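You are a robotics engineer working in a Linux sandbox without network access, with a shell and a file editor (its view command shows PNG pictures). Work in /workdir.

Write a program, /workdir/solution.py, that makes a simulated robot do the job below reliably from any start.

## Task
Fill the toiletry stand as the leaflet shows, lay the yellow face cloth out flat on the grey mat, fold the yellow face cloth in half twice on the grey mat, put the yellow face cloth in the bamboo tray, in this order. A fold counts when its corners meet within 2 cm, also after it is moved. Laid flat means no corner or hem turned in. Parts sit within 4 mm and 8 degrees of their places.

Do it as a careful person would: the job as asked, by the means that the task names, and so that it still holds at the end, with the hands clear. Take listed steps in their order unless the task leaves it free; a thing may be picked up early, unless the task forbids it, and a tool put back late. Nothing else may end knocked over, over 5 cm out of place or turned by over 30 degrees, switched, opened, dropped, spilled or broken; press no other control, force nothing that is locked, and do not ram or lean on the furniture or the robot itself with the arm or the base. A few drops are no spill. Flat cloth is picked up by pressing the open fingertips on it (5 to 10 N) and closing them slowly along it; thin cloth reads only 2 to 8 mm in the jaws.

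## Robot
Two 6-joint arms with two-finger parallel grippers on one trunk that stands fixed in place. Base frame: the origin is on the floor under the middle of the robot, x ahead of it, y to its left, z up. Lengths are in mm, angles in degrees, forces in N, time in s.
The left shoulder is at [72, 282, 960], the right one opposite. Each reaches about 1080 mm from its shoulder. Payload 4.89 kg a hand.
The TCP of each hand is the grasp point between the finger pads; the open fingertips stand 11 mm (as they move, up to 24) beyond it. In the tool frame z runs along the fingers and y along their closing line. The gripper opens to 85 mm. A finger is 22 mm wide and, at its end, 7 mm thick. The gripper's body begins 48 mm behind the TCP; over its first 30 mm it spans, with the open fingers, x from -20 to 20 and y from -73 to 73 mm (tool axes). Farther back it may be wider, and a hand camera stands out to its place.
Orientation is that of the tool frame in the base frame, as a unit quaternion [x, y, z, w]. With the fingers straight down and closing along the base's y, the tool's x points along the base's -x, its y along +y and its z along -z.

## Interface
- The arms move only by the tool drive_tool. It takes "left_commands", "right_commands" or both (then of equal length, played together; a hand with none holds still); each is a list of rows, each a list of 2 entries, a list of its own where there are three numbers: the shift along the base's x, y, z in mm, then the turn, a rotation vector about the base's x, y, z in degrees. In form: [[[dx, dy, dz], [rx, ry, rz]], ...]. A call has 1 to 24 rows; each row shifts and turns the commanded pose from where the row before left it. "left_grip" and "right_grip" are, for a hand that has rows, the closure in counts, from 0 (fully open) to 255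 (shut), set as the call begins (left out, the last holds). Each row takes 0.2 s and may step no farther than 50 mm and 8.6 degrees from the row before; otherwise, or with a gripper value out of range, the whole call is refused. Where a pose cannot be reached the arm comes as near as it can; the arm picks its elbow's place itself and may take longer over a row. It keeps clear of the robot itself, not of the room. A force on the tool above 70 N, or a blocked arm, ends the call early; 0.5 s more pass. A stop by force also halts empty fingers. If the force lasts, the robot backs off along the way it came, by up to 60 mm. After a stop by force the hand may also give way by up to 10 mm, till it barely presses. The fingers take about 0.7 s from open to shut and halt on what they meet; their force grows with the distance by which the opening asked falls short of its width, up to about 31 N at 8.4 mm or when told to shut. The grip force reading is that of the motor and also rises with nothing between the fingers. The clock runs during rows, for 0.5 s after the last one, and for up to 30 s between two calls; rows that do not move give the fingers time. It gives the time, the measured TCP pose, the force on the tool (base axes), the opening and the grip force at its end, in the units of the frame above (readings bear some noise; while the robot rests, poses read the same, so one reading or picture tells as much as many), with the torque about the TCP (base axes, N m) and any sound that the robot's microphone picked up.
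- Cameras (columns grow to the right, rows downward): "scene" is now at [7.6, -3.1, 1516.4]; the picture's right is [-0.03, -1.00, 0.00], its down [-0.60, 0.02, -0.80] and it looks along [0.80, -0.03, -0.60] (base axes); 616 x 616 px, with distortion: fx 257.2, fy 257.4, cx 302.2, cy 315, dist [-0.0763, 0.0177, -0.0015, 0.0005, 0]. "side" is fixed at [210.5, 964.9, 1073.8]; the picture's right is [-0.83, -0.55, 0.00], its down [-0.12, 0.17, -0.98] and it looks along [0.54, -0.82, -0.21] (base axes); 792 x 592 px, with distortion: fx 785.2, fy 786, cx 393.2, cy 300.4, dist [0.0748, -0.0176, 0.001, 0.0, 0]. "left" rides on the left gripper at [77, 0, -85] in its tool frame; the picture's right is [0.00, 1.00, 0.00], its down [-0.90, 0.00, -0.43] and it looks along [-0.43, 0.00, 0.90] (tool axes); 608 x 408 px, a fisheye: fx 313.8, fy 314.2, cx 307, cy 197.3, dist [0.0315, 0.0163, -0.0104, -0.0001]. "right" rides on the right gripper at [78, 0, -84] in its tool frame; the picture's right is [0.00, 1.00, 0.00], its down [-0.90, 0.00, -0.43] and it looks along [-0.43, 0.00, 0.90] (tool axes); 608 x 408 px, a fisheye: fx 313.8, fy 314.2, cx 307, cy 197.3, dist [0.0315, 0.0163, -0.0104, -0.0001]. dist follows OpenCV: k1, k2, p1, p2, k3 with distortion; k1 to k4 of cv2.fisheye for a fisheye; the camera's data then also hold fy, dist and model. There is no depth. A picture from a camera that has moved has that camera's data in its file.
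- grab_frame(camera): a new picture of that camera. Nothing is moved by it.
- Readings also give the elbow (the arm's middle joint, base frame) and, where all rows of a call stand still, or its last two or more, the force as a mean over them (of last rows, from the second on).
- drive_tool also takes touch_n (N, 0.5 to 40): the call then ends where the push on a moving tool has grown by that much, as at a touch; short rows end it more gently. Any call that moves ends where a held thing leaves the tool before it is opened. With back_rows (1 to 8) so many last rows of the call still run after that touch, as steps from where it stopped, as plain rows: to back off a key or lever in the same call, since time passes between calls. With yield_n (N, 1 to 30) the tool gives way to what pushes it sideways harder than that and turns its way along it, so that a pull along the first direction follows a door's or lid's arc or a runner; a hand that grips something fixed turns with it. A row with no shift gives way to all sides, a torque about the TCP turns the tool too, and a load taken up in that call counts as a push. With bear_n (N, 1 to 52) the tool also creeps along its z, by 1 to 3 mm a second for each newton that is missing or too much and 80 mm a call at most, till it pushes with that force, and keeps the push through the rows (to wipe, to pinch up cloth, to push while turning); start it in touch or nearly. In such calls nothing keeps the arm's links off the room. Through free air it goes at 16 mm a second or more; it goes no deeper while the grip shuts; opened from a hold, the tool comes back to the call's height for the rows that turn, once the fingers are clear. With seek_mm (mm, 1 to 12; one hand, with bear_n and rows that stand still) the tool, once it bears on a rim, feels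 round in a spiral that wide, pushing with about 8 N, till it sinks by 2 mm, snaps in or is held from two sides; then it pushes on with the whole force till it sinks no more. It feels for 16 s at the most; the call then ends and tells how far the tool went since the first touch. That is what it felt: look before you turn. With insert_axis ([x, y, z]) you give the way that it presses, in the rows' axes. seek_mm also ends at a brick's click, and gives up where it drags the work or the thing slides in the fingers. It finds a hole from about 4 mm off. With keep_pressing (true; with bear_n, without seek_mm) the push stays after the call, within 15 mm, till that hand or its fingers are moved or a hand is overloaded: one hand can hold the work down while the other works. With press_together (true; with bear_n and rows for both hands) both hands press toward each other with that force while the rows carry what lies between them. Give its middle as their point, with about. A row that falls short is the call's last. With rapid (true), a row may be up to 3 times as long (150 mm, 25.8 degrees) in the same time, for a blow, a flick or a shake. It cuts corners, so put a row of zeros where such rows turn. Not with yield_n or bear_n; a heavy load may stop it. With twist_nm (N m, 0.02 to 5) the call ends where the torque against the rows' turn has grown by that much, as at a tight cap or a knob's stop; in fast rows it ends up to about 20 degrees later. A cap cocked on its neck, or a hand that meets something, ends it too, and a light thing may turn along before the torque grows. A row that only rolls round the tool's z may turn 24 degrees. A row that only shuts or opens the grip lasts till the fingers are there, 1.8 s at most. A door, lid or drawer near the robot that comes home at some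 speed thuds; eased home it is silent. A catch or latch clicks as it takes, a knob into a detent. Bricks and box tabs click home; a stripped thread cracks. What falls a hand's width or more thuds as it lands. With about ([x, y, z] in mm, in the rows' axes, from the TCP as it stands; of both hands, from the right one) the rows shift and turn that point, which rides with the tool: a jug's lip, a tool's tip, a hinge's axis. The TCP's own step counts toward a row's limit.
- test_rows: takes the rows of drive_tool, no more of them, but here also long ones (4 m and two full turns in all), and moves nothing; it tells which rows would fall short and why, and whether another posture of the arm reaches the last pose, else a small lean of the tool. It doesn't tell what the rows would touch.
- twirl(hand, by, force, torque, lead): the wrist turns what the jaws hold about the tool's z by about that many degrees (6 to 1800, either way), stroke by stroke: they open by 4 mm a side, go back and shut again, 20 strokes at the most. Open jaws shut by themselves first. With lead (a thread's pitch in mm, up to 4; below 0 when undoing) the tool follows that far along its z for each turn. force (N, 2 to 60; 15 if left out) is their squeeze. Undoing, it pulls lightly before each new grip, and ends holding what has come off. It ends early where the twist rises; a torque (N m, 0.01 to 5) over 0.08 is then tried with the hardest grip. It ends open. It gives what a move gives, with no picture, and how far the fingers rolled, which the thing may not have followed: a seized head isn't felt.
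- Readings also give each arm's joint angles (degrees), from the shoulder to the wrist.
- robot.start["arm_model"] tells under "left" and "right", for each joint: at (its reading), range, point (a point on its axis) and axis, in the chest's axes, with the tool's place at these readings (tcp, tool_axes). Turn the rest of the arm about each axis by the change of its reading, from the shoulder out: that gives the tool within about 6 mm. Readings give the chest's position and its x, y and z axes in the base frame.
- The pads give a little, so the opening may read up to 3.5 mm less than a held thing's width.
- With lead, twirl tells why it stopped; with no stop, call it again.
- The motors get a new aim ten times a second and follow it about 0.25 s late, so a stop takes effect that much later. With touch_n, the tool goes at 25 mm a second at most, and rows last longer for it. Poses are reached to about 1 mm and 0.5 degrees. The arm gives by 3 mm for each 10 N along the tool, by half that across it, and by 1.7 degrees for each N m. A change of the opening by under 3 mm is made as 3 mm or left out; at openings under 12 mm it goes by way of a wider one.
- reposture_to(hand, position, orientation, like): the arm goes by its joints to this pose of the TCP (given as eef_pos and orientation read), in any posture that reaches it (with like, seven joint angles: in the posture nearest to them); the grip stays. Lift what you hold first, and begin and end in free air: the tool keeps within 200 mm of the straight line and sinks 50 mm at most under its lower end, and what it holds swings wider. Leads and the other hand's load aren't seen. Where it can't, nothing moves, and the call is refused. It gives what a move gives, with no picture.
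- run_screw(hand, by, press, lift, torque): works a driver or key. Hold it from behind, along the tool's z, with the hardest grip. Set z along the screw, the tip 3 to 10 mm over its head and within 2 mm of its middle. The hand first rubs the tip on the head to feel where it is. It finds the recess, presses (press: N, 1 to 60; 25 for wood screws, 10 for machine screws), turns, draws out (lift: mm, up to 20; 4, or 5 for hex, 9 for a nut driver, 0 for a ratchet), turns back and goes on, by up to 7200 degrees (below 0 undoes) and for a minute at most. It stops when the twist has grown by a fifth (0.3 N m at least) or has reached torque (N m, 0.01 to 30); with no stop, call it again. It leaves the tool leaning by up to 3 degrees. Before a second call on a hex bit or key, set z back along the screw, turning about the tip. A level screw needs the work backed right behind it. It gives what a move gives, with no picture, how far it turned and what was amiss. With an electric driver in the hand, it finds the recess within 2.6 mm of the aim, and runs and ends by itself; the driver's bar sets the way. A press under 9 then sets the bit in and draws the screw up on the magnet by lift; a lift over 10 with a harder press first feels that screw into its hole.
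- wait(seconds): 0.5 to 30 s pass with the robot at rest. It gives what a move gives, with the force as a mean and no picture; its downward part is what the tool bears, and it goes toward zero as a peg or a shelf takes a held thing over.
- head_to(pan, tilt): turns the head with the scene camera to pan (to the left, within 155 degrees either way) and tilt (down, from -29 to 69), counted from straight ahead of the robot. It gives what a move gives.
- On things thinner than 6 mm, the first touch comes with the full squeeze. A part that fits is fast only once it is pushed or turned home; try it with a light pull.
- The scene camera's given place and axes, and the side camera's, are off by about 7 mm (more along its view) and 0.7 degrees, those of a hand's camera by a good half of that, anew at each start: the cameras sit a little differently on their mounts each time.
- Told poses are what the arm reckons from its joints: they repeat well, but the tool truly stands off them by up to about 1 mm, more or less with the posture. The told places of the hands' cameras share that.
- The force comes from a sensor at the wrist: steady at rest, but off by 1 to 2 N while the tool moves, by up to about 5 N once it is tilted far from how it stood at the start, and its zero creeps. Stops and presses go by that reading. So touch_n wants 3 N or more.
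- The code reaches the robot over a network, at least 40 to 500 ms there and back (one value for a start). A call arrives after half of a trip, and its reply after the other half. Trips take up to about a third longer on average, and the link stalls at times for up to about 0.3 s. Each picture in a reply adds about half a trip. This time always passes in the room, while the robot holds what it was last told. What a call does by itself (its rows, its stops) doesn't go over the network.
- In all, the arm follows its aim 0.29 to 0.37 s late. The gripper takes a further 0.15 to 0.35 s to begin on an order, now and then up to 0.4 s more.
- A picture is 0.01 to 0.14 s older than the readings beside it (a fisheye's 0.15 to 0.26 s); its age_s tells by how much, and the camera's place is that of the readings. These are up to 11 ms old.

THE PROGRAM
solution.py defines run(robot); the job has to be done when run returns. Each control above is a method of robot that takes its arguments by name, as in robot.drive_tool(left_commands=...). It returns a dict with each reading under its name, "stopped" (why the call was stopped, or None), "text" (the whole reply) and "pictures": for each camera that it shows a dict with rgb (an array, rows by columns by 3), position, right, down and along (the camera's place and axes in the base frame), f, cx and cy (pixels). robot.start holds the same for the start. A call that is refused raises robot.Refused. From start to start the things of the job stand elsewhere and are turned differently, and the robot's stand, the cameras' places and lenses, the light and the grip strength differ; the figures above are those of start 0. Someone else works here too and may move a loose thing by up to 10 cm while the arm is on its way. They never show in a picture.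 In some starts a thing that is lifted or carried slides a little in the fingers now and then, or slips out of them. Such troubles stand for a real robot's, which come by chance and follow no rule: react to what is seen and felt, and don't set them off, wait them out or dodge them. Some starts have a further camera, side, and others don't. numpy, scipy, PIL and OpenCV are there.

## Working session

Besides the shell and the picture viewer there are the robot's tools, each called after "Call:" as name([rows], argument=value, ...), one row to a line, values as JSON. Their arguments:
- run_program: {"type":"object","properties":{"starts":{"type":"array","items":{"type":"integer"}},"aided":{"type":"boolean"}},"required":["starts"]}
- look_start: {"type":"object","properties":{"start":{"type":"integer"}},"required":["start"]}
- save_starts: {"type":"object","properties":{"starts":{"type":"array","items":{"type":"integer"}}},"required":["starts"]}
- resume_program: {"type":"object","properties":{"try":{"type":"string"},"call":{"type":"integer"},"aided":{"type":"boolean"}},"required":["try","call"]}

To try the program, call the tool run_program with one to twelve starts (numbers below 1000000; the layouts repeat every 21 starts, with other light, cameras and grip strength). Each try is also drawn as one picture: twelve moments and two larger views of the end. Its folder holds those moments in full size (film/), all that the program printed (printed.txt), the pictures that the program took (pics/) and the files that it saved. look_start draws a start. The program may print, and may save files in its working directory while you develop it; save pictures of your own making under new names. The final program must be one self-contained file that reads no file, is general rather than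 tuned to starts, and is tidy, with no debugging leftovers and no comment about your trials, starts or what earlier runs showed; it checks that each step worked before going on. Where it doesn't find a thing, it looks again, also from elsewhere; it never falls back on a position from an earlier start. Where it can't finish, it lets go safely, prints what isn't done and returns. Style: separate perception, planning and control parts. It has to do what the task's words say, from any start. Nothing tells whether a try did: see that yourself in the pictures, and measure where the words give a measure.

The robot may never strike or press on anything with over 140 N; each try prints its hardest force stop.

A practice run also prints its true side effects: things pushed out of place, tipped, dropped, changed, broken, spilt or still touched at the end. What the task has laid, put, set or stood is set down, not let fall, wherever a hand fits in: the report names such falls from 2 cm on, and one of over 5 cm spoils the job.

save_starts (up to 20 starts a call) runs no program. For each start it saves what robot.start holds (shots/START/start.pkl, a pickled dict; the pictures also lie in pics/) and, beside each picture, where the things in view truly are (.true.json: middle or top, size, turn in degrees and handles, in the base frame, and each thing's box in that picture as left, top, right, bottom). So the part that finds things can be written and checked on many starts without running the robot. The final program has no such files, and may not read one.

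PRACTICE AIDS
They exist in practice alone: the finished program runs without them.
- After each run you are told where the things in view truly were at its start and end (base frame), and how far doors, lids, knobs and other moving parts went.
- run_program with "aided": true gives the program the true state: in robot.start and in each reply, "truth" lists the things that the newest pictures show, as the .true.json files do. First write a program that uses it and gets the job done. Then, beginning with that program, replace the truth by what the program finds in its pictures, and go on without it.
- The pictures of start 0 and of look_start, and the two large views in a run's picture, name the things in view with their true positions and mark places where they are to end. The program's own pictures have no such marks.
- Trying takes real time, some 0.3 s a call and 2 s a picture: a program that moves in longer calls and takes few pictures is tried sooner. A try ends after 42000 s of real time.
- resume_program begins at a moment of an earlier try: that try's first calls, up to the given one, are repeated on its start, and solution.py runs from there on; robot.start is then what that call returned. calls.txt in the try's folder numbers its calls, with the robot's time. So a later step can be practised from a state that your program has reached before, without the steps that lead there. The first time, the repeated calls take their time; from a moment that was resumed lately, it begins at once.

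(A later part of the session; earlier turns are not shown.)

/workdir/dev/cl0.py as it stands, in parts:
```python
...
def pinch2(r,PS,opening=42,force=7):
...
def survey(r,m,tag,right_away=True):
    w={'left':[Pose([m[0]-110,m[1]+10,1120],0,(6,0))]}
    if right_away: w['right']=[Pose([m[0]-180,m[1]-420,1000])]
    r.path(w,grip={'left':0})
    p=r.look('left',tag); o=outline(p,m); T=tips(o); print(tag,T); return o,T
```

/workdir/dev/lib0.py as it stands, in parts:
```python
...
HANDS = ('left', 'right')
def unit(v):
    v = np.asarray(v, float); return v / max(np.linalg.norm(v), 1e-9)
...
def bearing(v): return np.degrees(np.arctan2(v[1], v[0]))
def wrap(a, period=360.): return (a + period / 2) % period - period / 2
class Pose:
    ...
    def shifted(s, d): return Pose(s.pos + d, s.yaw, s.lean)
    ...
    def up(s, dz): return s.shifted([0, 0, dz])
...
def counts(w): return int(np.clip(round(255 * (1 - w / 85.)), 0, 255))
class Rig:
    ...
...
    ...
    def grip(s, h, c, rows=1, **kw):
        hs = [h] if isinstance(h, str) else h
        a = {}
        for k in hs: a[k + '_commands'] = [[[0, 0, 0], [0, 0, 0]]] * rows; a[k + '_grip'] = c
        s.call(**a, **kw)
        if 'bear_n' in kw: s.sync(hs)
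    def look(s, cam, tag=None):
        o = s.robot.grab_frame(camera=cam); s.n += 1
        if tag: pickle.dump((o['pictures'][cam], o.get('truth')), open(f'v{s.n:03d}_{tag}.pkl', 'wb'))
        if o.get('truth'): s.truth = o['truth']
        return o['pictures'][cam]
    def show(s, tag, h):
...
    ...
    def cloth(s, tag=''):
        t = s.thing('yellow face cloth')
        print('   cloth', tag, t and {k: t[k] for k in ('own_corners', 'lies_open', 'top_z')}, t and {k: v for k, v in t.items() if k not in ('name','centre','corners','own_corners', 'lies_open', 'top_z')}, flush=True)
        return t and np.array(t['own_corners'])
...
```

```bash
cd /workdir; ls; ls dev runs; cat runs/009_start3/log.txt | tail -60; cat dev/lib0.py
```

```text
dev
pics
runs
shots
solution.py
start0
summ.py
dev:
__pycache__
cl0.py
lib0.py
mont.py
t_col.py
tops.py

runs:
003_start1
004_start0
005_start0
006_start0
006_start10
006_start11
006_start2
006_start3
006_start6
006_start7
006_start8
007_start10
007_start2
007_start3
007_start6
008_start0
008_start10
008_start2
008_start3
008_start5
008_start6
009_start3
   cloth  {'own_corners': [[602.0, 98.0, 743.0], [768.0, 188.0, 744.0], [838.0, -91.0, 748.0], [561.0, -130.0, 729.0]], 'lies_open': 0.85, 'top_z': 773.0} {}
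{'left': Pose([752.5 167.6 775. ], 104.1, [0. 0.]), 'right': Pose([814.7 -80.3 775. ], 104.1, [0. 0.])}
[4] bear: t=83.6 Pose([753.8 167.9 769.9], 104.2, [0.1 0.3]) F=[-0.7 -0.2  1.1] w=42.2 gf=0.0 stop= dt=6.2
[4] bear: t=83.6 Pose([816.  -79.4 769.1], 103.8, [ 0. -0.]) F=[0.  1.2 2. ] w=41.9 gf=0.1 stop= dt=6.2
[5] bear2: t=86.3 Pose([753.8 167.6 770.6], 104.1, [-0.1 -0.1]) F=[-1.5 -1.9  6.1] w=14.5 gf=1.6 stop= dt=12.8
[5] bear2: t=86.3 Pose([814.4 -79.7 770. ], 104.0, [-0.2 -0. ]) F=[-3.7 -0.7  6.5] w=15.5 gf=1.8 stop= dt=12.8
[6] shut: t=92.4 Pose([754.3 167.7 770.5], 104.0, [0.2 0. ]) F=[-1.1 -1.2  5.9] w=6.3 gf=4.8 stop= dt=30.2
[6] shut: t=92.4 Pose([814.5 -79.6 770. ], 104.0, [ 0. -0.]) F=[-2.5 -0.2  5.9] w=6.9 gf=6.3 stop= dt=30.2
[7] raised: t=94.2 Pose([754.  167.5 778.8], 104.1, [-0.   0.2]) F=[-0.5 -0.2 -0.1] w=5.9 gf=4.0 stop= dt=7.8
[7] raised: t=94.2 Pose([815.5 -79.5 778.7], 104.0, [ 0.1 -0.1]) F=[-0.4 -0.2 -0.7] w=5.9 gf=4.4 stop= dt=7.8
   cloth  {'own_corners': [[602.0, 98.0, 743.0], [752.0, 184.0, 753.0], [820.0, -94.0, 754.0], [573.0, -138.0, 742.0]], 'lies_open': 0.8, 'top_z': 771.0} {}
255.64735354249308 -14.084553557247887
[10] hang: t=99.7 Pose([ 575.   127.9 1057.3], 90.0, [0.4 0.1]) F=[-0.1  0.1 -0.4] w=5.9 gf=3.4 stop= dt=20.8
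[10] hang: t=99.7 Pose([ 576.5 -127.6 1057.3], 90.1, [ 0.6 -0.1]) F=[-0.3  0.2 -0.4] w=5.9 gf=3.7 stop= dt=20.8
   cloth  {'own_corners': [[626.0, 138.0, 788.0], [577.0, 144.0, 1032.0], [578.0, -144.0, 1033.0], [602.0, -136.0, 786.0]], 'lies_open': 0.2, 'top_z': 1050.0} {}
[12] laid: t=105.1 Pose([889.6 128.5 771.2], 90.0, [0.2 0.1]) F=[-2.5 -1.2  2.2] w=5.9 gf=4.1 stop= dt=20.2
[12] laid: t=105.1 Pose([ 890.5 -127.7  770.6], 90.2, [ 0.3 -0.2]) F=[-2.7  1.2  2.4] w=5.9 gf=4.2 stop= dt=20.2
   cloth  {'own_corners': [[637.0, 143.0, 746.0], [892.0, 145.0, 746.0], [892.0, -144.0, 747.0], [638.0, -141.0, 746.0]], 'lies_open': 0.95, 'top_z': 764.0} {}
   cloth  {'own_corners': [[637.0, 143.0, 746.0], [909.0, 144.0, 746.0], [909.0, -143.0, 746.0], [639.0, -141.0, 746.0]], 'lies_open': 1.0, 'top_z': 757.0} {}
flat [Tip([ 900.7 -142.6] a=92 b=2.5 in=133), Tip([899.4 136.4] a=91 b=2.5 in=-131), Tip([635.4 136.7] a=96 b=2.2 in=-47), Tip([ 637.  -142.3] a=95 b=2.4 in=47)]
   cloth  {'own_corners': [[637.0, 143.0, 746.0], [909.0, 144.0, 746.0], [909.0, -143.0, 746.0], [639.0, -141.0, 746.0]], 'lies_open': 1.0, 'top_z': 757.0} {}
[20] bear: t=126.6 Pose([890.3 128.4 768.9], 89.7, [0.2 0.4]) F=[-1.1  0.4  4.3] w=41.9 gf=0.5 stop= dt=6.7
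[20] bear: t=126.6 Pose([ 889.7 -127.7  768.4], 90.0, [ 0.4 -0.1]) F=[0.3 0.  2.8] w=42.2 gf=0.2 stop= dt=6.7
[21] bear2: t=129.3 Pose([889.5 128.  770.4], 89.8, [-0.1  0.1]) F=[-4.5 -1.6  6.8] w=16.5 gf=2.2 stop= dt=9.9
[21] bear2: t=129.3 Pose([ 888.4 -127.4  770. ], 90.2, [0.4 0.2]) F=[-3.2  0.9  6.7] w=15.2 gf=3.0 stop= dt=9.9
[22] shut: t=131.6 Pose([890.8 128.1 770.3], 89.8, [ 0.2 -0. ]) F=[-1.4  0.3  6.6] w=5.0 gf=20.6 stop= dt=9.8
[22] shut: t=131.6 Pose([ 889.7 -127.5  770.2], 90.3, [0.2 0.3]) F=[-0.9  1.5  8.1] w=4.3 gf=31.2 stop= dt=9.8
[23] raised: t=133.4 Pose([890.7 128.  777.9], 89.7, [ 0.2 -0. ]) F=[-0.4 -0.2 -0.6] w=4.3 gf=19.7 stop= dt=8.8
[23] raised: t=133.4 Pose([ 889.3 -128.   777. ], 90.3, [0.2 0. ]) F=[ 0.1  0.7 -0.5] w=4.3 gf=30.9 stop= dt=8.8
   cloth  {'own_corners': [[644.0, 145.0, 746.0], [892.0, 143.0, 754.0], [890.0, -143.0, 752.0], [643.0, -139.0, 746.0]], 'lies_open': 0.93, 'top_z': 772.0} {}
[25] folded: t=138.8 Pose([645.3 129.4 771.9], 90.0, [30.5  0.2]) F=[ 0.4 -2.1  3.8] w=5.0 gf=20.2 stop= dt=25.3
[25] folded: t=138.8 Pose([ 645.3 -123.4  771.5], 90.2, [30.  -0.1]) F=[0.8 0.6 2.9] w=4.3 gf=31.2 stop= dt=25.3
   cloth  {'own_corners': [[643.0, 145.0, 745.0], [658.0, 144.0, 752.0], [658.0, -138.0, 751.0], [642.0, -140.0, 746.0]], 'lies_open': 0.47, 'top_z': 772.0} {}
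   cloth  {'own_corners': [[638.0, 145.0, 744.0], [661.0, 140.0, 760.0], [663.0, -135.0, 758.0], [639.0, -141.0, 745.0]], 'lies_open': 0.49, 'top_z': 771.0} {}
   cloth  {'own_corners': [[637.0, 146.0, 746.0], [623.0, 143.0, 764.0], [615.0, -137.0, 754.0], [636.0, -140.0, 746.0]], 'lies_open': 0.53, 'top_z': 764.0} {}
fold1 [Tip([ 758.4 -147.5] a=81 b=4.7 in=132), Tip([762.8 144.1] a=87 b=2.6 in=-131), Tip([620.8 140.4] a=88 b=2.1 in=-44), Tip([ 613.6 -140.9] a=91 b=1.5 in=40)]
   cloth  {'own_corners': [[637.0, 146.0, 746.0], [623.0, 143.0, 764.0], [615.0, -137.0, 754.0], [636.0, -140.0, 746.0]], 'lies_open': 0.53, 'top_z': 764.0} {}
"""Experiment library (development only)."""
import os, time, pickle
import numpy as np, cv2
from scipy.spatial.transform import Rotation as Rot
np.set_printoptions(precision=1, suppress=True, linewidth=200)
DOWN = Rot.from_quat([0, 1, 0, 0])
HANDS = ('left', 'right')
def unit(v):
    v = np.asarray(v, float); return v / max(np.linalg.norm(v), 1e-9)
def heading(a): return np.array([np.cos(np.radians(a)), np.sin(np.radians(a))])
def bearing(v): return np.degrees(np.arctan2(v[1], v[0]))
def wrap(a, period=360.): return (a + period / 2) % period - period / 2
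class Pose:
    def __init__(s, pos, yaw=0., lean=(0., 0.)):
        s.pos = np.array(pos, float); s.yaw = float(yaw); s.lean = np.array(lean, float)
    @property
    def rot(s):
        return Rot.from_rotvec([s.lean[1], -s.lean[0], 0], degrees=True) * Rot.from_euler('z', s.yaw, degrees=True) * DOWN
    @property
    def R(s): return s.rot.as_matrix()
    @staticmethod
    def of(pos, rot, near=0.):
        z = rot.as_matrix()[:, 2]
        lean = unit(z[:2]) * np.degrees(np.arccos(np.clip(-z[2], -1, 1)))
        rest = Pose(pos, 0, lean).rot
        t = Rot.from_rotvec([lean[1], -lean[0], 0], degrees=True).inv() * rot * DOWN.inv()
        return Pose(pos, near + wrap(t.as_rotvec(degrees=True)[2] - near), lean)
    def shifted(s, d): return Pose(s.pos + d, s.yaw, s.lean)
    def at(s, p): return Pose(p, s.yaw, s.lean)
    def up(s, dz): return s.shifted([0, 0, dz])
    def toward(s, o, t): return Pose(s.pos + t * (o.pos - s.pos), s.yaw + t * (o.yaw - s.yaw), s.lean + t * (o.lean - s.lean))
    def __repr__(s): return f'Pose({s.pos}, {s.yaw:.1f}, {s.lean})'
def stretch(hand, pose):
    """shoulder to wrist distance (max 817)"""
    side = 1 if hand == 'left' else -1
    z = pose.R[:, 2]
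    w = pose.pos - 242 * z - [60, 420 * side, 960]
    az = np.arctan2(w[1], w[0]) + side * np.arcsin(134 / np.hypot(w[0], w[1]))
    out = np.array([np.cos(az), np.sin(az), 0]); lat = np.array([-np.sin(az), np.cos(az), 0])
    a = unit(np.cross(z, lat)); 
    w = w - 100 * a
    return np.hypot(w @ out, w[2])
def counts(w): return int(np.clip(round(255 * (1 - w / 85.)), 0, 255))
class Rig:
    def __init__(s, robot):
        import sys; sys.stdout = open('log.txt', 'w', buffering=1)
        s.robot = robot; s.st = robot.start; s.truth = robot.start.get('truth')
        s.cmd = {h: Pose([0, 0, 0]) for h in HANDS}; s.sync(); s.n = 0
    def pose(s, h): return Pose.of(s.st[h + '_eef_pos'], Rot.from_quat(s.st[h + '_orientation']), s.cmd[h].yaw)
    def sync(s, hands=HANDS):
        for h in hands: s.cmd[h] = s.pose(h)
    def width(s, h): return s.st[h + '_grip_width']
    def force(s, h): return np.array(s.st[h + '_ft_force'])
    def call(s, **kw):
        t = time.time(); s.st = s.robot.drive_tool(**kw); s.n += 1
        s.dt = time.time() - t
        if s.st.get('truth'): s.truth = s.st['truth']
        return s.st
    def path(s, ways, step=40., turn=6., grip=None, hold=0, **kw):
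        hands = list(ways); rows = {h: [] for h in hands}; cur = {h: s.cmd[h] for h in hands}; poses = {h: [] for h in hands}
        for i in range(len(ways[hands[0]])):
            n = 1
            for h in hands:
                a, b = cur[h], ways[h][i]
                ang = abs(b.yaw - a.yaw) + 1.5 * np.linalg.norm(leaned(h, b).lean - leaned(h, a).lean)
                n = max(n, int(np.ceil(np.linalg.norm(b.pos - a.pos) / step)), int(np.ceil(ang / turn)))
            for h in hands:
                a, b = cur[h], ways[h][i]; prev = poses[h][-1] if poses[h] else a
                for k in range(1, n + 1):
                    p = leaned(h, a.toward(b, k / n))
                    assert (p.rot * prev.rot.inv()).magnitude() < np.radians(8.6), (p, prev)
                    rows[h].append([(p.pos - prev.pos).tolist(), (p.rot * prev.rot.inv()).as_rotvec(degrees=True).tolist()]); prev = p; poses[h].append(p)
                cur[h] = b
        for h in hands:
            rows[h] += [[[0, 0, 0], [0, 0, 0]]] * hold; poses[h] += [poses[h][-1]] * hold
        N = len(rows[hands[0]])
        for i in range(0, N, 24):
            a = {h + '_commands': rows[h][i:i + 24] for h in hands}
            if grip and i == 0: a.update({h + '_grip': g for h, g in grip.items()})
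            s.call(**a, **kw)
            for h in hands: s.cmd[h] = poses[h][min(i + 23, N - 1)]
            if s.st['stopped'] or 'bear_n' in kw: s.sync(hands)
            for h in hands:
                if np.linalg.norm(s.pose(h).pos - s.cmd[h].pos) > 8: print('   OFF', h, s.pose(h), s.cmd[h]); s.sync([h])
            if s.st['stopped']: break
        return s.st['stopped']
    def go(s, h, *poses, grip=None, **kw):
        return s.path({h: list(poses)}, grip=None if grip is None else {h: grip}, **kw)
    def grip(s, h, c, rows=1, **kw):
        hs = [h] if isinstance(h, str) else h
        a = {}
        for k in hs: a[k + '_commands'] = [[[0, 0, 0], [0, 0, 0]]] * rows; a[k + '_grip'] = c
        s.call(**a, **kw)
        if 'bear_n' in kw: s.sync(hs)
    def look(s, cam, tag=None):
        o = s.robot.grab_frame(camera=cam); s.n += 1
        if tag: pickle.dump((o['pictures'][cam], o.get('truth')), open(f'v{s.n:03d}_{tag}.pkl', 'wb'))
        if o.get('truth'): s.truth = o['truth']
        return o['pictures'][cam]
    def show(s, tag, h):
        print(f"[{s.n}] {tag}: t={s.st['t']} {s.pose(h)} F={s.force(h)} w={s.width(h)} gf={s.st[h+'_gripper_force']} stop={(s.st['stopped'] or '')[:70]} dt={getattr(s,'dt',0):.1f}", flush=True)
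    def thing(s, name):
        r = [t for t in s.truth if t['name'] == name]
        return r[0] if r else None
    def cloth(s, tag=''):
        t = s.thing('yellow face cloth')
        print('   cloth', tag, t and {k: t[k] for k in ('own_corners', 'lies_open', 'top_z')}, t and {k: v for k, v in t.items() if k not in ('name','centre','corners','own_corners', 'lies_open', 'top_z')}, flush=True)
        return t and np.array(t['own_corners'])
def which(robot):
    best = None
    for s in range(21):
        d = pickle.load(open(f'/workdir/shots/{s}/start.pkl', 'rb'))
        e = np.abs(np.array(d['left_eef_pos']) - robot.start['left_eef_pos']).sum() + np.abs(np.array(d['right_eef_pos']) - robot.start['right_eef_pos']).sum()
        if best is None or e < best[0]: best = (e, s)
    return best[1]
def leaned(h, P, lim=812):
    side = 1 if h == 'left' else -1
    d = unit(P.pos[:2] - [60, 420 * side])
    for a in np.arange(0, 45, .25):
        Q = Pose(P.pos, P.yaw, P.lean + a * d)
        if stretch(h, Q) < lim: break
    return Q

def project(p, P):
    d = np.asarray(P, float) - p['position']
    x, y, z = d @ p['right'], d @ p['down'], d @ p['along']; k = p['dist']
    if p['model'] == 'fisheye':
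        r = np.hypot(x, y) + 1e-9; t = np.arctan2(r, z); t2 = t * t
        s = t * (1 + t2 * (k[0] + t2 * (k[1] + t2 * (k[2] + t2 * k[3])))) / r; u, v = x * s, y * s
    else:
        x, y = x / z, y / z; r2 = x * x + y * y; s = 1 + r2 * (k[0] + r2 * k[1])
        u = x * s + 2 * k[2] * x * y + k[3] * (r2 + 2 * x * x); v = y * s + k[2] * (r2 + 2 * y * y) + 2 * k[3] * x * y
    return np.stack([p['cx'] + p['f'] * u, p['cy'] + p['fy'] * v], -1)
def topview(p, c, half=250, z=745, truth=None, res=1.):
    g = np.arange(-half, half, res)
    X, Y = np.meshgrid(c[0] - g, c[1] - g, indexing='ij')
    uv = project(p, np.stack([X, Y, X * 0 + z], -1)).astype(np.float32)
    im = cv2.remap(p['rgb'][:, :, ::-1].copy(), uv[..., 0], uv[..., 1], cv2.INTER_CUBIC)
    for t in truth or []:
        if t['name'] == 'yellow face cloth':
            for i, q in enumerate(t['own_corners']):
                q = np.array(q); q = p['position'] + (q - p['position']) * (z - p['position'][2]) / (q[2] - p['position'][2])
                xy = (int((c[1] - q[1] + half) / res), int((c[0] - q[0] + half) / res))
                cv2.circle(im, xy, 4, (255, 0, 0), 1); cv2.putText(im, str(i), (xy[0] + 5, xy[1] - 5), 0, .5, (255, 0, 0), 1)
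            cv2.putText(im, str(t['lies_open']), (5, 20), 0, .6, (0, 0, 255), 2)
    return im
```

```bash
cd /workdir; cat dev/cl0.py; cat solution.py; cat dev/tops.py dev/mont.py; ls runs/009_start3 runs/009_start3/*
```

```text
from lib0 import *
from scipy.ndimage import gaussian_filter1d
def yellow(p):
    rgb=cv2.GaussianBlur(p['rgb'].astype(np.float32),(0,0),.6)
    R,G,B=rgb[...,0],rgb[...,1],rgb[...,2]
    return (np.minimum(R,G)-B)/(np.maximum(R,G)+10)
def outline(p,c,z=746,half=330):
    g=np.arange(-half,half,1.)
    X,Y=np.meshgrid(c[0]+g,c[1]+g)
    uv=project(p,np.stack([X,Y,X*0+z],-1)).astype(np.float32)
    y=cv2.remap(yellow(p),uv[...,0],uv[...,1],cv2.INTER_LINEAR)
    m=cv2.morphologyEx((y>.48).astype(np.uint8),cv2.MORPH_OPEN,np.ones((3,3)))
    cs,_=cv2.findContours(m,cv2.RETR_EXTERNAL,cv2.CHAIN_APPROX_NONE)
    o=max(cs,key=cv2.contourArea)[:,0].astype(float)+np.array(c[:2])-half
    if cv2.contourArea(o.astype(np.float32),True)<0: o=o[::-1]
    o=gaussian_filter1d(o,1.,axis=0,mode='wrap')
    o=np.vstack([o,o[:1]]); s=np.r_[0,np.cumsum(np.linalg.norm(np.diff(o,axis=0),axis=1))]
    t=np.arange(0,s[-1],1.)
    return np.c_[np.interp(t,s,o[:,0]),np.interp(t,s,o[:,1])]
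def cross(a,b): return a[...,0]*b[...,1]-a[...,1]*b[...,0]
class Tip: 
    def __repr__(s): return f'Tip({s.pos} a={s.angle:.0f} b={s.blunt:.1f} in={bearing(s.inward):.0f})'
def tips(o,k=22):
    a=np.roll(o,k,0)-o; b=np.roll(o,-k,0)-o
    ang=np.degrees(np.arctan2(cross(b,a),(a*b).sum(1)))%360
    out=[]; n=len(o)
    for i in np.nonzero(ang<150)[0]:
        if ang[i]>ang[np.arange(i-15,i+16)%n].min(): continue
        L=[]
        for sg in (-1,1):
            q=o[(i+sg*np.arange(8,40))%n]; m=q.mean(0); d=np.linalg.svd(q-m)[2][0]
            L.append((m,d*np.sign(d@(m-o[i]))))
        t=Tip(); t.i=i
        t.angle=np.degrees(np.arctan2(cross(L[1][1],L[0][1]),L[1][1]@L[0][1]))%360
        if t.angle>150: continue
        x=L[0][0]+L[0][1]*cross(L[1][0]-L[0][0],L[1][1])/cross(L[0][1],L[1][1])
        t.inward=unit(L[0][1]+L[1][1]); t.blunt=float(np.linalg.norm(o[(i+np.arange(-15,16))%n]-x,axis=1).min())
        t.pos=o[i]; t.apex=x; t.arms=(L[0][1],L[1][1]); out.append(t)
    return out
def bow(o,a,b):
    n=len(o); q=o[np.arange(a.i,a.i+(b.i-a.i)%n+1)%n]
    d=cross(q-a.pos,unit(b.pos-a.pos)); return d.max(),d.min()
def pinch_pose(h,t,cam_pref,inset=20,z=775,d=None):
    d=t.inward if d is None else d
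    best=None
    for k in (-2,-1,0,1,2):
        yaw=wrap(bearing(d)-90,180)+180*k
        mid=-15 if h=='left' else 15
        if abs(yaw-mid)>155: continue
        sc=heading(180+yaw)@unit(cam_pref)
        if best is None or sc>best[0]: best=(sc,yaw)
    P=Pose([*(t.pos+d*inset),z],best[1])
    side=1 if h=='left' else -1
    x=heading(P.yaw); x=x*np.sign(x@(P.pos[:2]-[60,420*side]))
    for a in range(0,36,2):
        Q=Pose(P.pos,P.yaw,x*a)
        if stretch(h,Q)<800: break
    Q.pos=Q.pos-np.r_[Q.R[:2,2]*23,0]
    return Q
def back(P,d): return P.shifted(-P.R[:,2]*d)
def pinch(r,PS,opening=42):
    hs=list(PS)
    r.path({h:[PS[h].up(70),PS[h]] for h in hs},grip={h:counts(opening) for h in hs})
    for h in hs: r.show('above',h)
    r.grip(hs,counts(opening),rows=3,bear_n=7)
    for h in hs: r.show('bear',h)
    r.grip(hs,counts(16),rows=3,bear_n=7)
    for h in hs: r.show('bear2',h)
    r.grip(hs,255,rows=2)
    for h in hs: r.show('shut',h)
def edge_pose(h,corner,along,inward,side=16,inset=20,z=775):
    yaw=wrap(bearing(inward)-90,180)
    opts=[y for y in (yaw-180,yaw,yaw+180) if abs(y-(-15 if h=='left' else 15))<155]
    yaw=max(opts,key=lambda y:heading(180+y)@(np.array([-.3,-1])))
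    return Pose([*(corner[:2]+along*side+inward*inset),z],yaw)
def pinch2(r,PS,opening=42,force=7):
    hs=list(PS)
    r.path({h:[PS[h].up(60),PS[h]] for h in hs},grip={h:counts(opening) for h in hs})
    r.grip(hs,counts(opening),rows=2,bear_n=force)
    for h in hs: r.show('bear',h)
    r.grip(hs,counts(16),rows=2,bear_n=force)
    for h in hs: r.show('bear2',h)
    r.grip(hs,255,rows=1)
    for h in hs: r.show('shut',h)
    r.path({h:[r.cmd[h].up(12)] for h in hs},step=6,hold=2)
    for h in hs: r.show('raised',h)
def survey(r,m,tag,right_away=True):
    w={'left':[Pose([m[0]-110,m[1]+10,1120],0,(6,0))]}
    if right_away: w['right']=[Pose([m[0]-180,m[1]-420,1000])]
    r.path(w,grip={'left':0})
    p=r.look('left',tag); o=outline(p,m); T=tips(o); print(tag,T); return o,T
import sys; sys.path.insert(0,'/workdir/dev')
from cl0 import *
def run(robot):
    r = Rig(robot); r.look('left')
    C = r.cloth(); mat=np.array(r.thing('grey mat')['top']); m=mat[:2]
    a,b=C[1,:2],C[2,:2]; e=unit(a-b); inw=np.array([-e[1],e[0]])
    PS={'left':edge_pose('left',a,-e,inw),'right':edge_pose('right',b,e,inw)}; print(PS)
    r.path({h:[PS[h].up(130)] for h in HANDS})
    pinch2(r,PS); r.look('left','pinch'); r.look('right','pinch'); r.cloth()
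    chord=np.linalg.norm(PS['left'].pos-PS['right'].pos); turn=wrap(90-bearing(e)); print(chord,turn)
    Y={h:PS[h].yaw+turn for h in HANDS}
    def both(x,z,lean=0,c=chord):
        return {'left':Pose([x,m[1]+c/2,z],Y['left'],(lean,0)),'right':Pose([x,m[1]-c/2,z],Y['right'],(lean,0))}
    def go(*seq,**kw): return r.path({h:[s[h] for s in seq] for h in HANDS},**kw)
    go(both(m[0]-50,900),both(m[0]-150,1060),both(m[0]-210,1060),step=30,hold=2)
    for h in HANDS: r.show('hang',h)
    r.cloth(); r.look('side')
    go(both(m[0]-210,1010),both(m[0]-140,990),both(m[0]+40,830),both(m[0]+90,785),both(m[0]+105,772),step=25)
    for h in HANDS: r.show('laid',h)
    r.cloth(); r.look('side')
    r.grip(list(HANDS),counts(40),rows=1)
    r.path({h:[r.cmd[h].up(30),r.cmd[h].up(120)] for h in HANDS},step=20); r.cloth()
    survey(r,m,'flat'); C=r.cloth()
    # fold 1
    a,b=C[1,:2],C[2,:2]; e=unit(a-b); inw=np.array([-e[1],e[0]])
    PS={'left':edge_pose('left',a,-e,inw),'right':edge_pose('right',b,e,inw)}
    r.path({h:[PS[h].up(130)] for h in HANDS})
    pinch2(r,PS); r.look('left','pinch'); C=r.cloth()
    G={'left':C[0,:2]-e*16-inw*12,'right':C[3,:2]+e*16-inw*12}
    S={h:r.cmd[h] for h in HANDS}
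    seq=[]
    for f,z,l in ((.05,25,0),(.2,70,0),(.5,105,10),(.8,75,25),(.95,35,30),(1,5,30)):
        seq.append({h:Pose([*(S[h].pos[:2]+f*(G[h]-S[h].pos[:2])-[23*np.sin(np.radians(l)),0]),770+z],S[h].yaw,(l,0)) for h in HANDS})
    go(*seq,step=20)
    for h in HANDS: r.show('folded',h)
    r.cloth(); r.look('side'); r.look('right','folded')
    r.grip(list(HANDS),counts(25),rows=1); r.cloth()
    r.path({h:[r.cmd[h].shifted([-15,0,25]),r.cmd[h].shifted([-30,0,120])] for h in HANDS},step=20); r.cloth()
    survey(r,m,'fold1'); C=r.cloth(); r.look('side')
import sys,glob,pickle; sys.path.insert(0,'/workdir/dev')
from lib0 import *
from mont import mont
cols=int(sys.argv[1]); sc=float(sys.argv[2]); ims=[]
for pat in sys.argv[3:]:
  for f in sorted(glob.glob(pat)):
    p,T=pickle.load(open(f,'rb'))
    m=[t for t in T or [] if t['name']=='grey mat']
    im=topview(p,m[0]['top'] if m else (785,0),truth=T,half=230)
    cv2.putText(im,f.split('_start')[1][:-4],(70,20),0,.55,(0,0,255),2)
    ims.append(im)
mont(ims,cols,sc)
import sys,cv2,numpy as np
def mont(fs,cols,scale=1.0,out='/tmp/m.png'):
    ims=[cv2.imread(f) if isinstance(f,str) else f for f in fs]
    h=max(i.shape[0] for i in ims);w=max(i.shape[1] for i in ims)
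    ims=[np.pad(i,((0,h-i.shape[0]),(0,w-i.shape[1]),(0,0))) for i in ims]
    while len(ims)%cols: ims.append(ims[0]*0)
    m=np.vstack([np.hstack(ims[i:i+cols]) for i in range(0,len(ims),cols)])
    if scale!=1: m=cv2.resize(m,None,fx=scale,fy=scale,interpolation=cv2.INTER_CUBIC if scale>1 else cv2.INTER_AREA)
    cv2.imwrite(out,m)
if __name__=='__main__':
    mont(sys.argv[3:],int(sys.argv[1]),float(sys.argv[2]))
runs/009_start3/calls.txt
runs/009_start3/film.png
runs/009_start3/log.txt
runs/009_start3/printed.txt
runs/009_start3/solution.py
runs/009_start3/v008_pinch.pkl
runs/009_start3/v009_pinch.pkl
runs/009_start3/v017_flat.pkl
runs/009_start3/v024_pinch.pkl
runs/009_start3/v027_folded.pkl
runs/009_start3/v031_fold1.pkl

runs/009_start3:
calls.txt
film
film.png
log.txt
pics
printed.txt
solution.py
v008_pinch.pkl
v009_pinch.pkl
v017_flat.pkl
v024_pinch.pkl
v027_folded.pkl
v031_fold1.pkl

runs/009_start3/film:
00_0s.png
01_16s.png
02_31s.png
03_48s.png
04_59s.png
05_71s.png
06_79s.png
07_92s.png
08_105s.png
09_122s.png
10_139s.png
11_151s.png

runs/009_start3/pics:
035_left.json
035_left.png
036_left.json
036_left.png
046_left.json
046_left.png
047_right.json
047_right.png
050_side.json
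050_side.png
053_side.json
053_side.png
058_left.json
058_left.png
067_left.json
067_left.png
070_side.json
070_side.png
071_right.json
071_right.png
076_left.json
076_left.png
077_side.json
077_side.png
```

```bash
cd /workdir; python3 dev/mont.py 2 0.9 runs/009_start3/pics/070_side.png runs/009_start3/pics/077_side.png runs/009_start3/pics/071_right.png runs/009_start3/pics/076_left.png; cp /tmp/m.png /tmp/m1.png
```

```text
(no output)
```

View /tmp/m1.png

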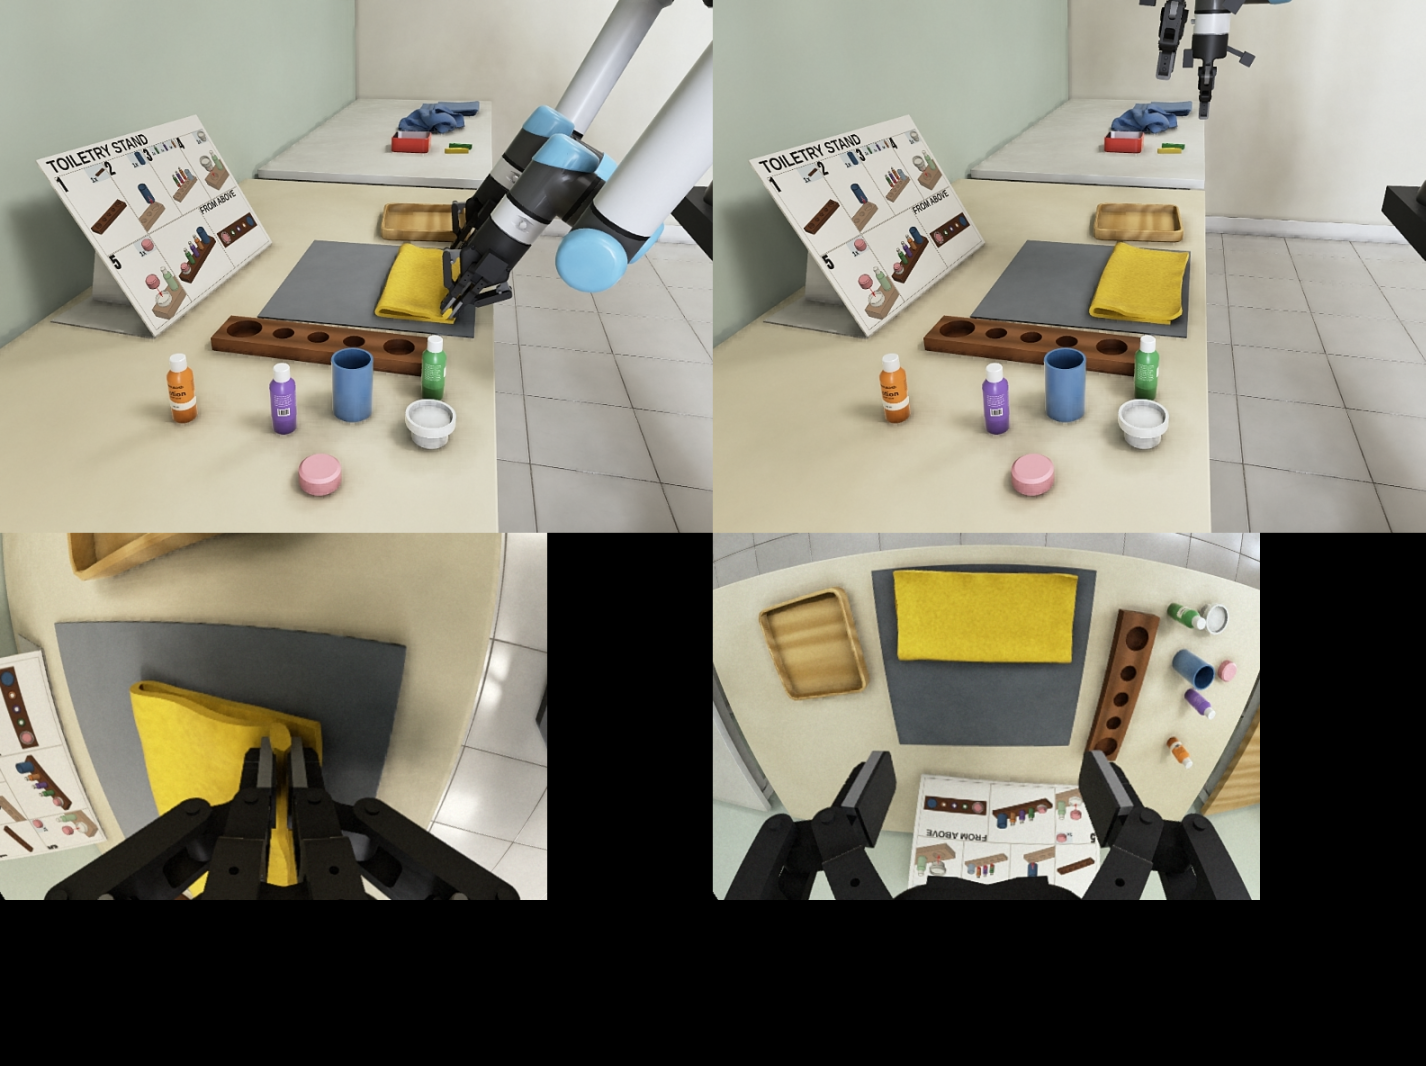

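View /workdir/start0/pics/000_scene.png

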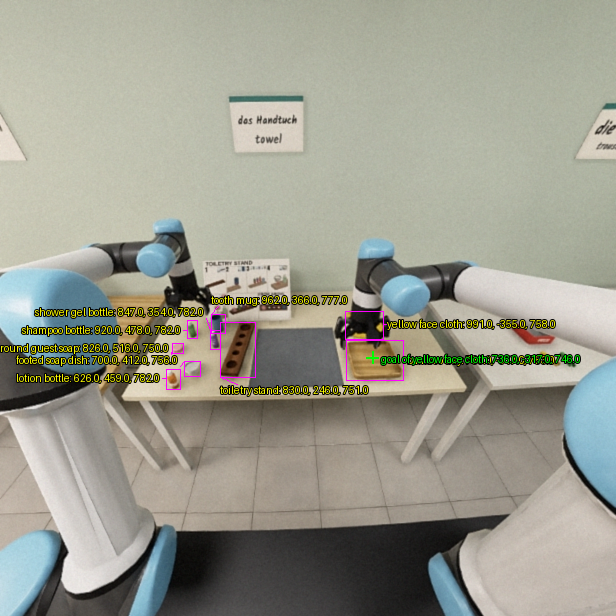

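```bash
cd /workdir; cut -c1-110 runs/009_start3/calls.txt | tail -28; python3 - <<'E'
import json
for t in json.load(open('shots/3/pics/000_scene.true.json')) if False else []: print(t)
E
ls shots/3 shots/3/pics; cat shots/3/pics/*side.true.json | head -c 3000
```

```text
29 86.3 s drive_tool
30 92.4 s drive_tool
31 94.2 s drive_tool
32 94.6 s grab_frame
33 95.1 s grab_frame
34 99.7 s drive_tool
35 100.1 s grab_frame
36 105.1 s drive_tool
37 105.5 s grab_frame
38 108.5 s drive_tool
39 110.9 s drive_tool
40 115.5 s drive_tool
41 115.8 s grab_frame
42 121.5 s drive_tool
43 124.3 s drive_tool
44 126.6 s drive_tool
45 129.3 s drive_tool
46 131.6 s drive_tool
47 133.4 s drive_tool
48 133.8 s grab_frame
49 138.8 s drive_tool
50 139.2 s grab_frame
51 139.8 s grab_frame
52 141.7 s drive_tool
53 144.1 s drive_tool
54 149.7 s drive_tool
55 150.0 s grab_frame
56 150.6 s grab_frame
shots/3:
pics
start.pkl

shots/3/pics:
000_left.json
000_left.png
000_left.true.json
000_right.json
000_right.png
000_right.true.json
000_scene.json
000_scene.png
000_scene.true.json
000_side.json
000_side.png
000_side.true.json
{"time_s": 0.0, "things": [{"name": "toiletry stand", "centre": [830.0, 259.0, 751.0], "size": [72.0, 318.0, 22.0], "yaw": -92.0, "tilt": 0, "foot_top_z": [740.0, 762.0], "box": [234, 350, 475, 419]}, {"name": "footed soap dish", "centre": [657.0, 424.0, 756.0], "size": [58.0, 58.0, 33.0], "yaw": 131.0, "tilt": 0, "foot_top_z": [740.0, 773.0], "box": [450, 443, 507, 499]}, {"name": "shampoo bottle", "centre": [660.0, 340.0, 782.0], "size": [30.0, 30.0, 85.0], "yaw": -54.0, "tilt": 0, "foot_top_z": [740.0, 825.0], "box": [468, 373, 496, 445]}, {"name": "shower gel bottle", "centre": [830.0, 439.0, 782.0], "size": [30.0, 30.0, 85.0], "yaw": 71.0, "tilt": 0, "foot_top_z": [740.0, 825.0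], "box": [299, 403, 330, 483]}, {"name": "lotion bottle", "centre": [957.0, 442.0, 782.0], "size": [30.0, 30.0, 85.0], "yaw": 173.0, "tilt": 0, "foot_top_z": [740.0, 825.0], "box": [184, 392, 220, 471]}, {"name": "tooth mug", "centre": [756.0, 391.0, 777.0], "size": [51.0, 51.0, 75.0], "yaw": -58.0, "tilt": 0, "foot_top_z": [740.0, 815.0], "box": [368, 386, 414, 470]}, {"name": "round guest soap", "centre": [765.0, 519.0, 750.0], "size": [45.0, 45.0, 21.0], "yaw": -3.0, "tilt": 0, "foot_top_z": [740.0, 761.0], "box": [331, 504, 379, 551]}, {"name": "yellow face cloth", "centre": [962.0, -360.0, 758.0], "corners": [[872.0, -393.0, 746.0], [1025.0, -431.0, 743.0], [1049.0, -278.0, 763.0], [859.0, -260.0, 748.0]], "top_z": 790.0, "own_corners": [[1036.0, -285.0, 743.0], [993.0, -421.0, 745.0], [951.0, -462.0, 743.0], [859.0, -260.0, 748.0]], "lies_open": 0.36, "box": [319, 210, 420, 255]}, {"name": "grey mat", "top": [785.0, 0.0, 743.0], "size": [356.0, 346.0], "yaw": -90.0}, {"name": "bamboo tray", "top": [733.0, -317.0, 746.0], "size": [182.0, 182.0], "yaw": -84.0}, {"name": "bamboo tray", "centre": [733.0, -317.0, 753.0], "size": [195.0, 195.0, 26.0], "yaw": -84.0, "tilt": 0, "foot_top_z": [740.0, 766.0], "box": [423, 225, 523, 270]}]}
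```

```bash
cd /workdir; cat > solution.py <<'E'
import sys; sys.path.insert(0,'/workdir/dev')
from cl0 import *
def run(robot):
    r = Rig(robot); r.look('left')
    C = r.cloth(); m=np.array([785.,0])
    e=np.array([0,1.]); inw=np.array([-1.,0])
    def go(*seq,**kw): return r.path({h:[s[h] for s in seq] for h in HANDS},**kw)
    G={'left':C[0,:2]-e*16-inw*34,'right':C[3,:2]+e*16-inw*34}
    S={h:r.cmd[h] for h in HANDS}
    seq=[]
    for f,z,l in ((.05,25,0),(.2,65,0),(.5,95,10),(.8,70,25),(.95,35,30),(1,5,30)):
        seq.append({h:Pose([*(S[h].pos[:2]+f*(G[h]-S[h].pos[:2])-[23*np.sin(np.radians(l)),0]),770+z],S[h].yaw,(l,0)) for h in HANDS})
    go(*seq,step=20)
    for h in HANDS: r.show('folded',h)
    r.cloth(); r.look('side')
    r.grip(list(HANDS),counts(25),rows=1); r.cloth()
    r.path({h:[r.cmd[h].shifted([-15,0,25]),r.cmd[h].shifted([-30,0,120])] for h in HANDS},step=20); r.cloth()
    o,T=survey(r,m,'fold1'); C=r.cloth(); r.look('side')
    # fold 2
    def near(p): return min(T,key=lambda t:np.linalg.norm(t.apex-p)).apex
    a=(near([640,140])+near([770,140]))/2; b=(near([640,-140])+near([770,-140]))/2; print(a,b)
    d=unit(b-a); P=Pose([*(a+d*18),780],wrap(bearing(d)+90))
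    r.go('left',P.up(130))
    pinch2(r,{'left':P},opening=48); r.look('left','pinch'); r.look('side'); r.cloth()
    S=r.cmd['left']; G=b-d*36; seq=[]
    for f,z,l in ((.05,25,0),(.2,65,0),(.5,100,10),(.8,75,25),(.95,40,30),(1,12,30)):
        seq.append(Pose([*(S.pos[:2]+f*(G-S.pos[:2])+d*23*np.sin(np.radians(l))),770+z],S.yaw,-d*l))
    r.go('left',*seq[:3],step=20); r.look('side'); r.cloth()
    r.go('left',*seq[3:],step=20); r.show('folded','left'); r.look('side'); r.cloth()
    r.grip('left',counts(30),rows=1); r.cloth()
    r.go('left',r.cmd['left'].shifted([*d*15,25]),r.cmd['left'].shifted([*d*30,120]),step=20); r.cloth()
    o,T=survey(r,m,'fold2'); C=r.cloth(); r.look('side')
E
```

```text
(no output)
```

Call:
resume_program(try="009_start3", call=47, aided=true)

```text
start 3: the program ran to its end; ended at 183 s after 25 calls; force stops 0; side effects: none; picture: runs/010_start3/film.png
truly, at the start (base frame, mm): toiletry stand middle [830.0, 259.0, 751.0], turned -92.0 degrees; footed soap dish middle [657.0, 424.0, 756.0], turned 131.0 degrees; shampoo bottle middle [660.0, 340.0, 782.0], turned -54.0 degrees; shower gel bottle middle [830.0, 439.0, 782.0], turned 71.0 degrees; lotion bottle middle [957.0, 442.0, 782.0], turned 173.0 degrees; tooth mug middle [756.0, 391.0, 777.0], turned -58.0 degrees; round guest soap middle [765.0, 519.0, 750.0], turned -3.0 degrees; yellow face cloth middle [962.0, -360.0, 758.0], its own corners [[1036.0, -285.0, 743.0], [993.0, -421.0, 745.0], [951.0, -462.0, 743.0], [859.0, -260.0, 748.0]], 36% lying open; grey mat top [785.0, 0.0, 743.0], turned -90.0 degrees; bamboo tray top [733.0, -317.0, 746.0], turned -84.0 degrees; bamboo tray middle [733.0, -317.0, 753.0], turned -84.0 degrees
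truly, at the end (base frame, mm): toiletry stand middle [830.0, 259.0, 751.0], turned -92.0 degrees; footed soap dish middle [657.0, 424.0, 756.0], turned 131.0 degrees; shampoo bottle middle [660.0, 340.0, 782.0], turned -54.0 degrees; shower gel bottle middle [830.0, 439.0, 782.0], turned 71.0 degrees; lotion bottle middle [957.0, 442.0, 782.0], turned 173.0 degrees; tooth mug middle [756.0, 391.0, 777.0], turned -58.0 degrees; round guest soap middle [765.0, 519.0, 750.0], turned -3.0 degrees; yellow face cloth middle [696.0, -55.0, 756.0], its own corners [[602.0, 11.0, 749.0], [643.0, -145.0, 755.0], [634.0, -132.0, 752.0], [637.0, -141.0, 746.0]], 33% lying open; grey mat top [785.0, 0.0, 743.0], turned -90.0 degrees; bamboo tray top [733.0, -317.0, 746.0], turned -84.0 degrees; bamboo tray middle [733.0, -317.0, 753.0], turned -84.0 degrees
```

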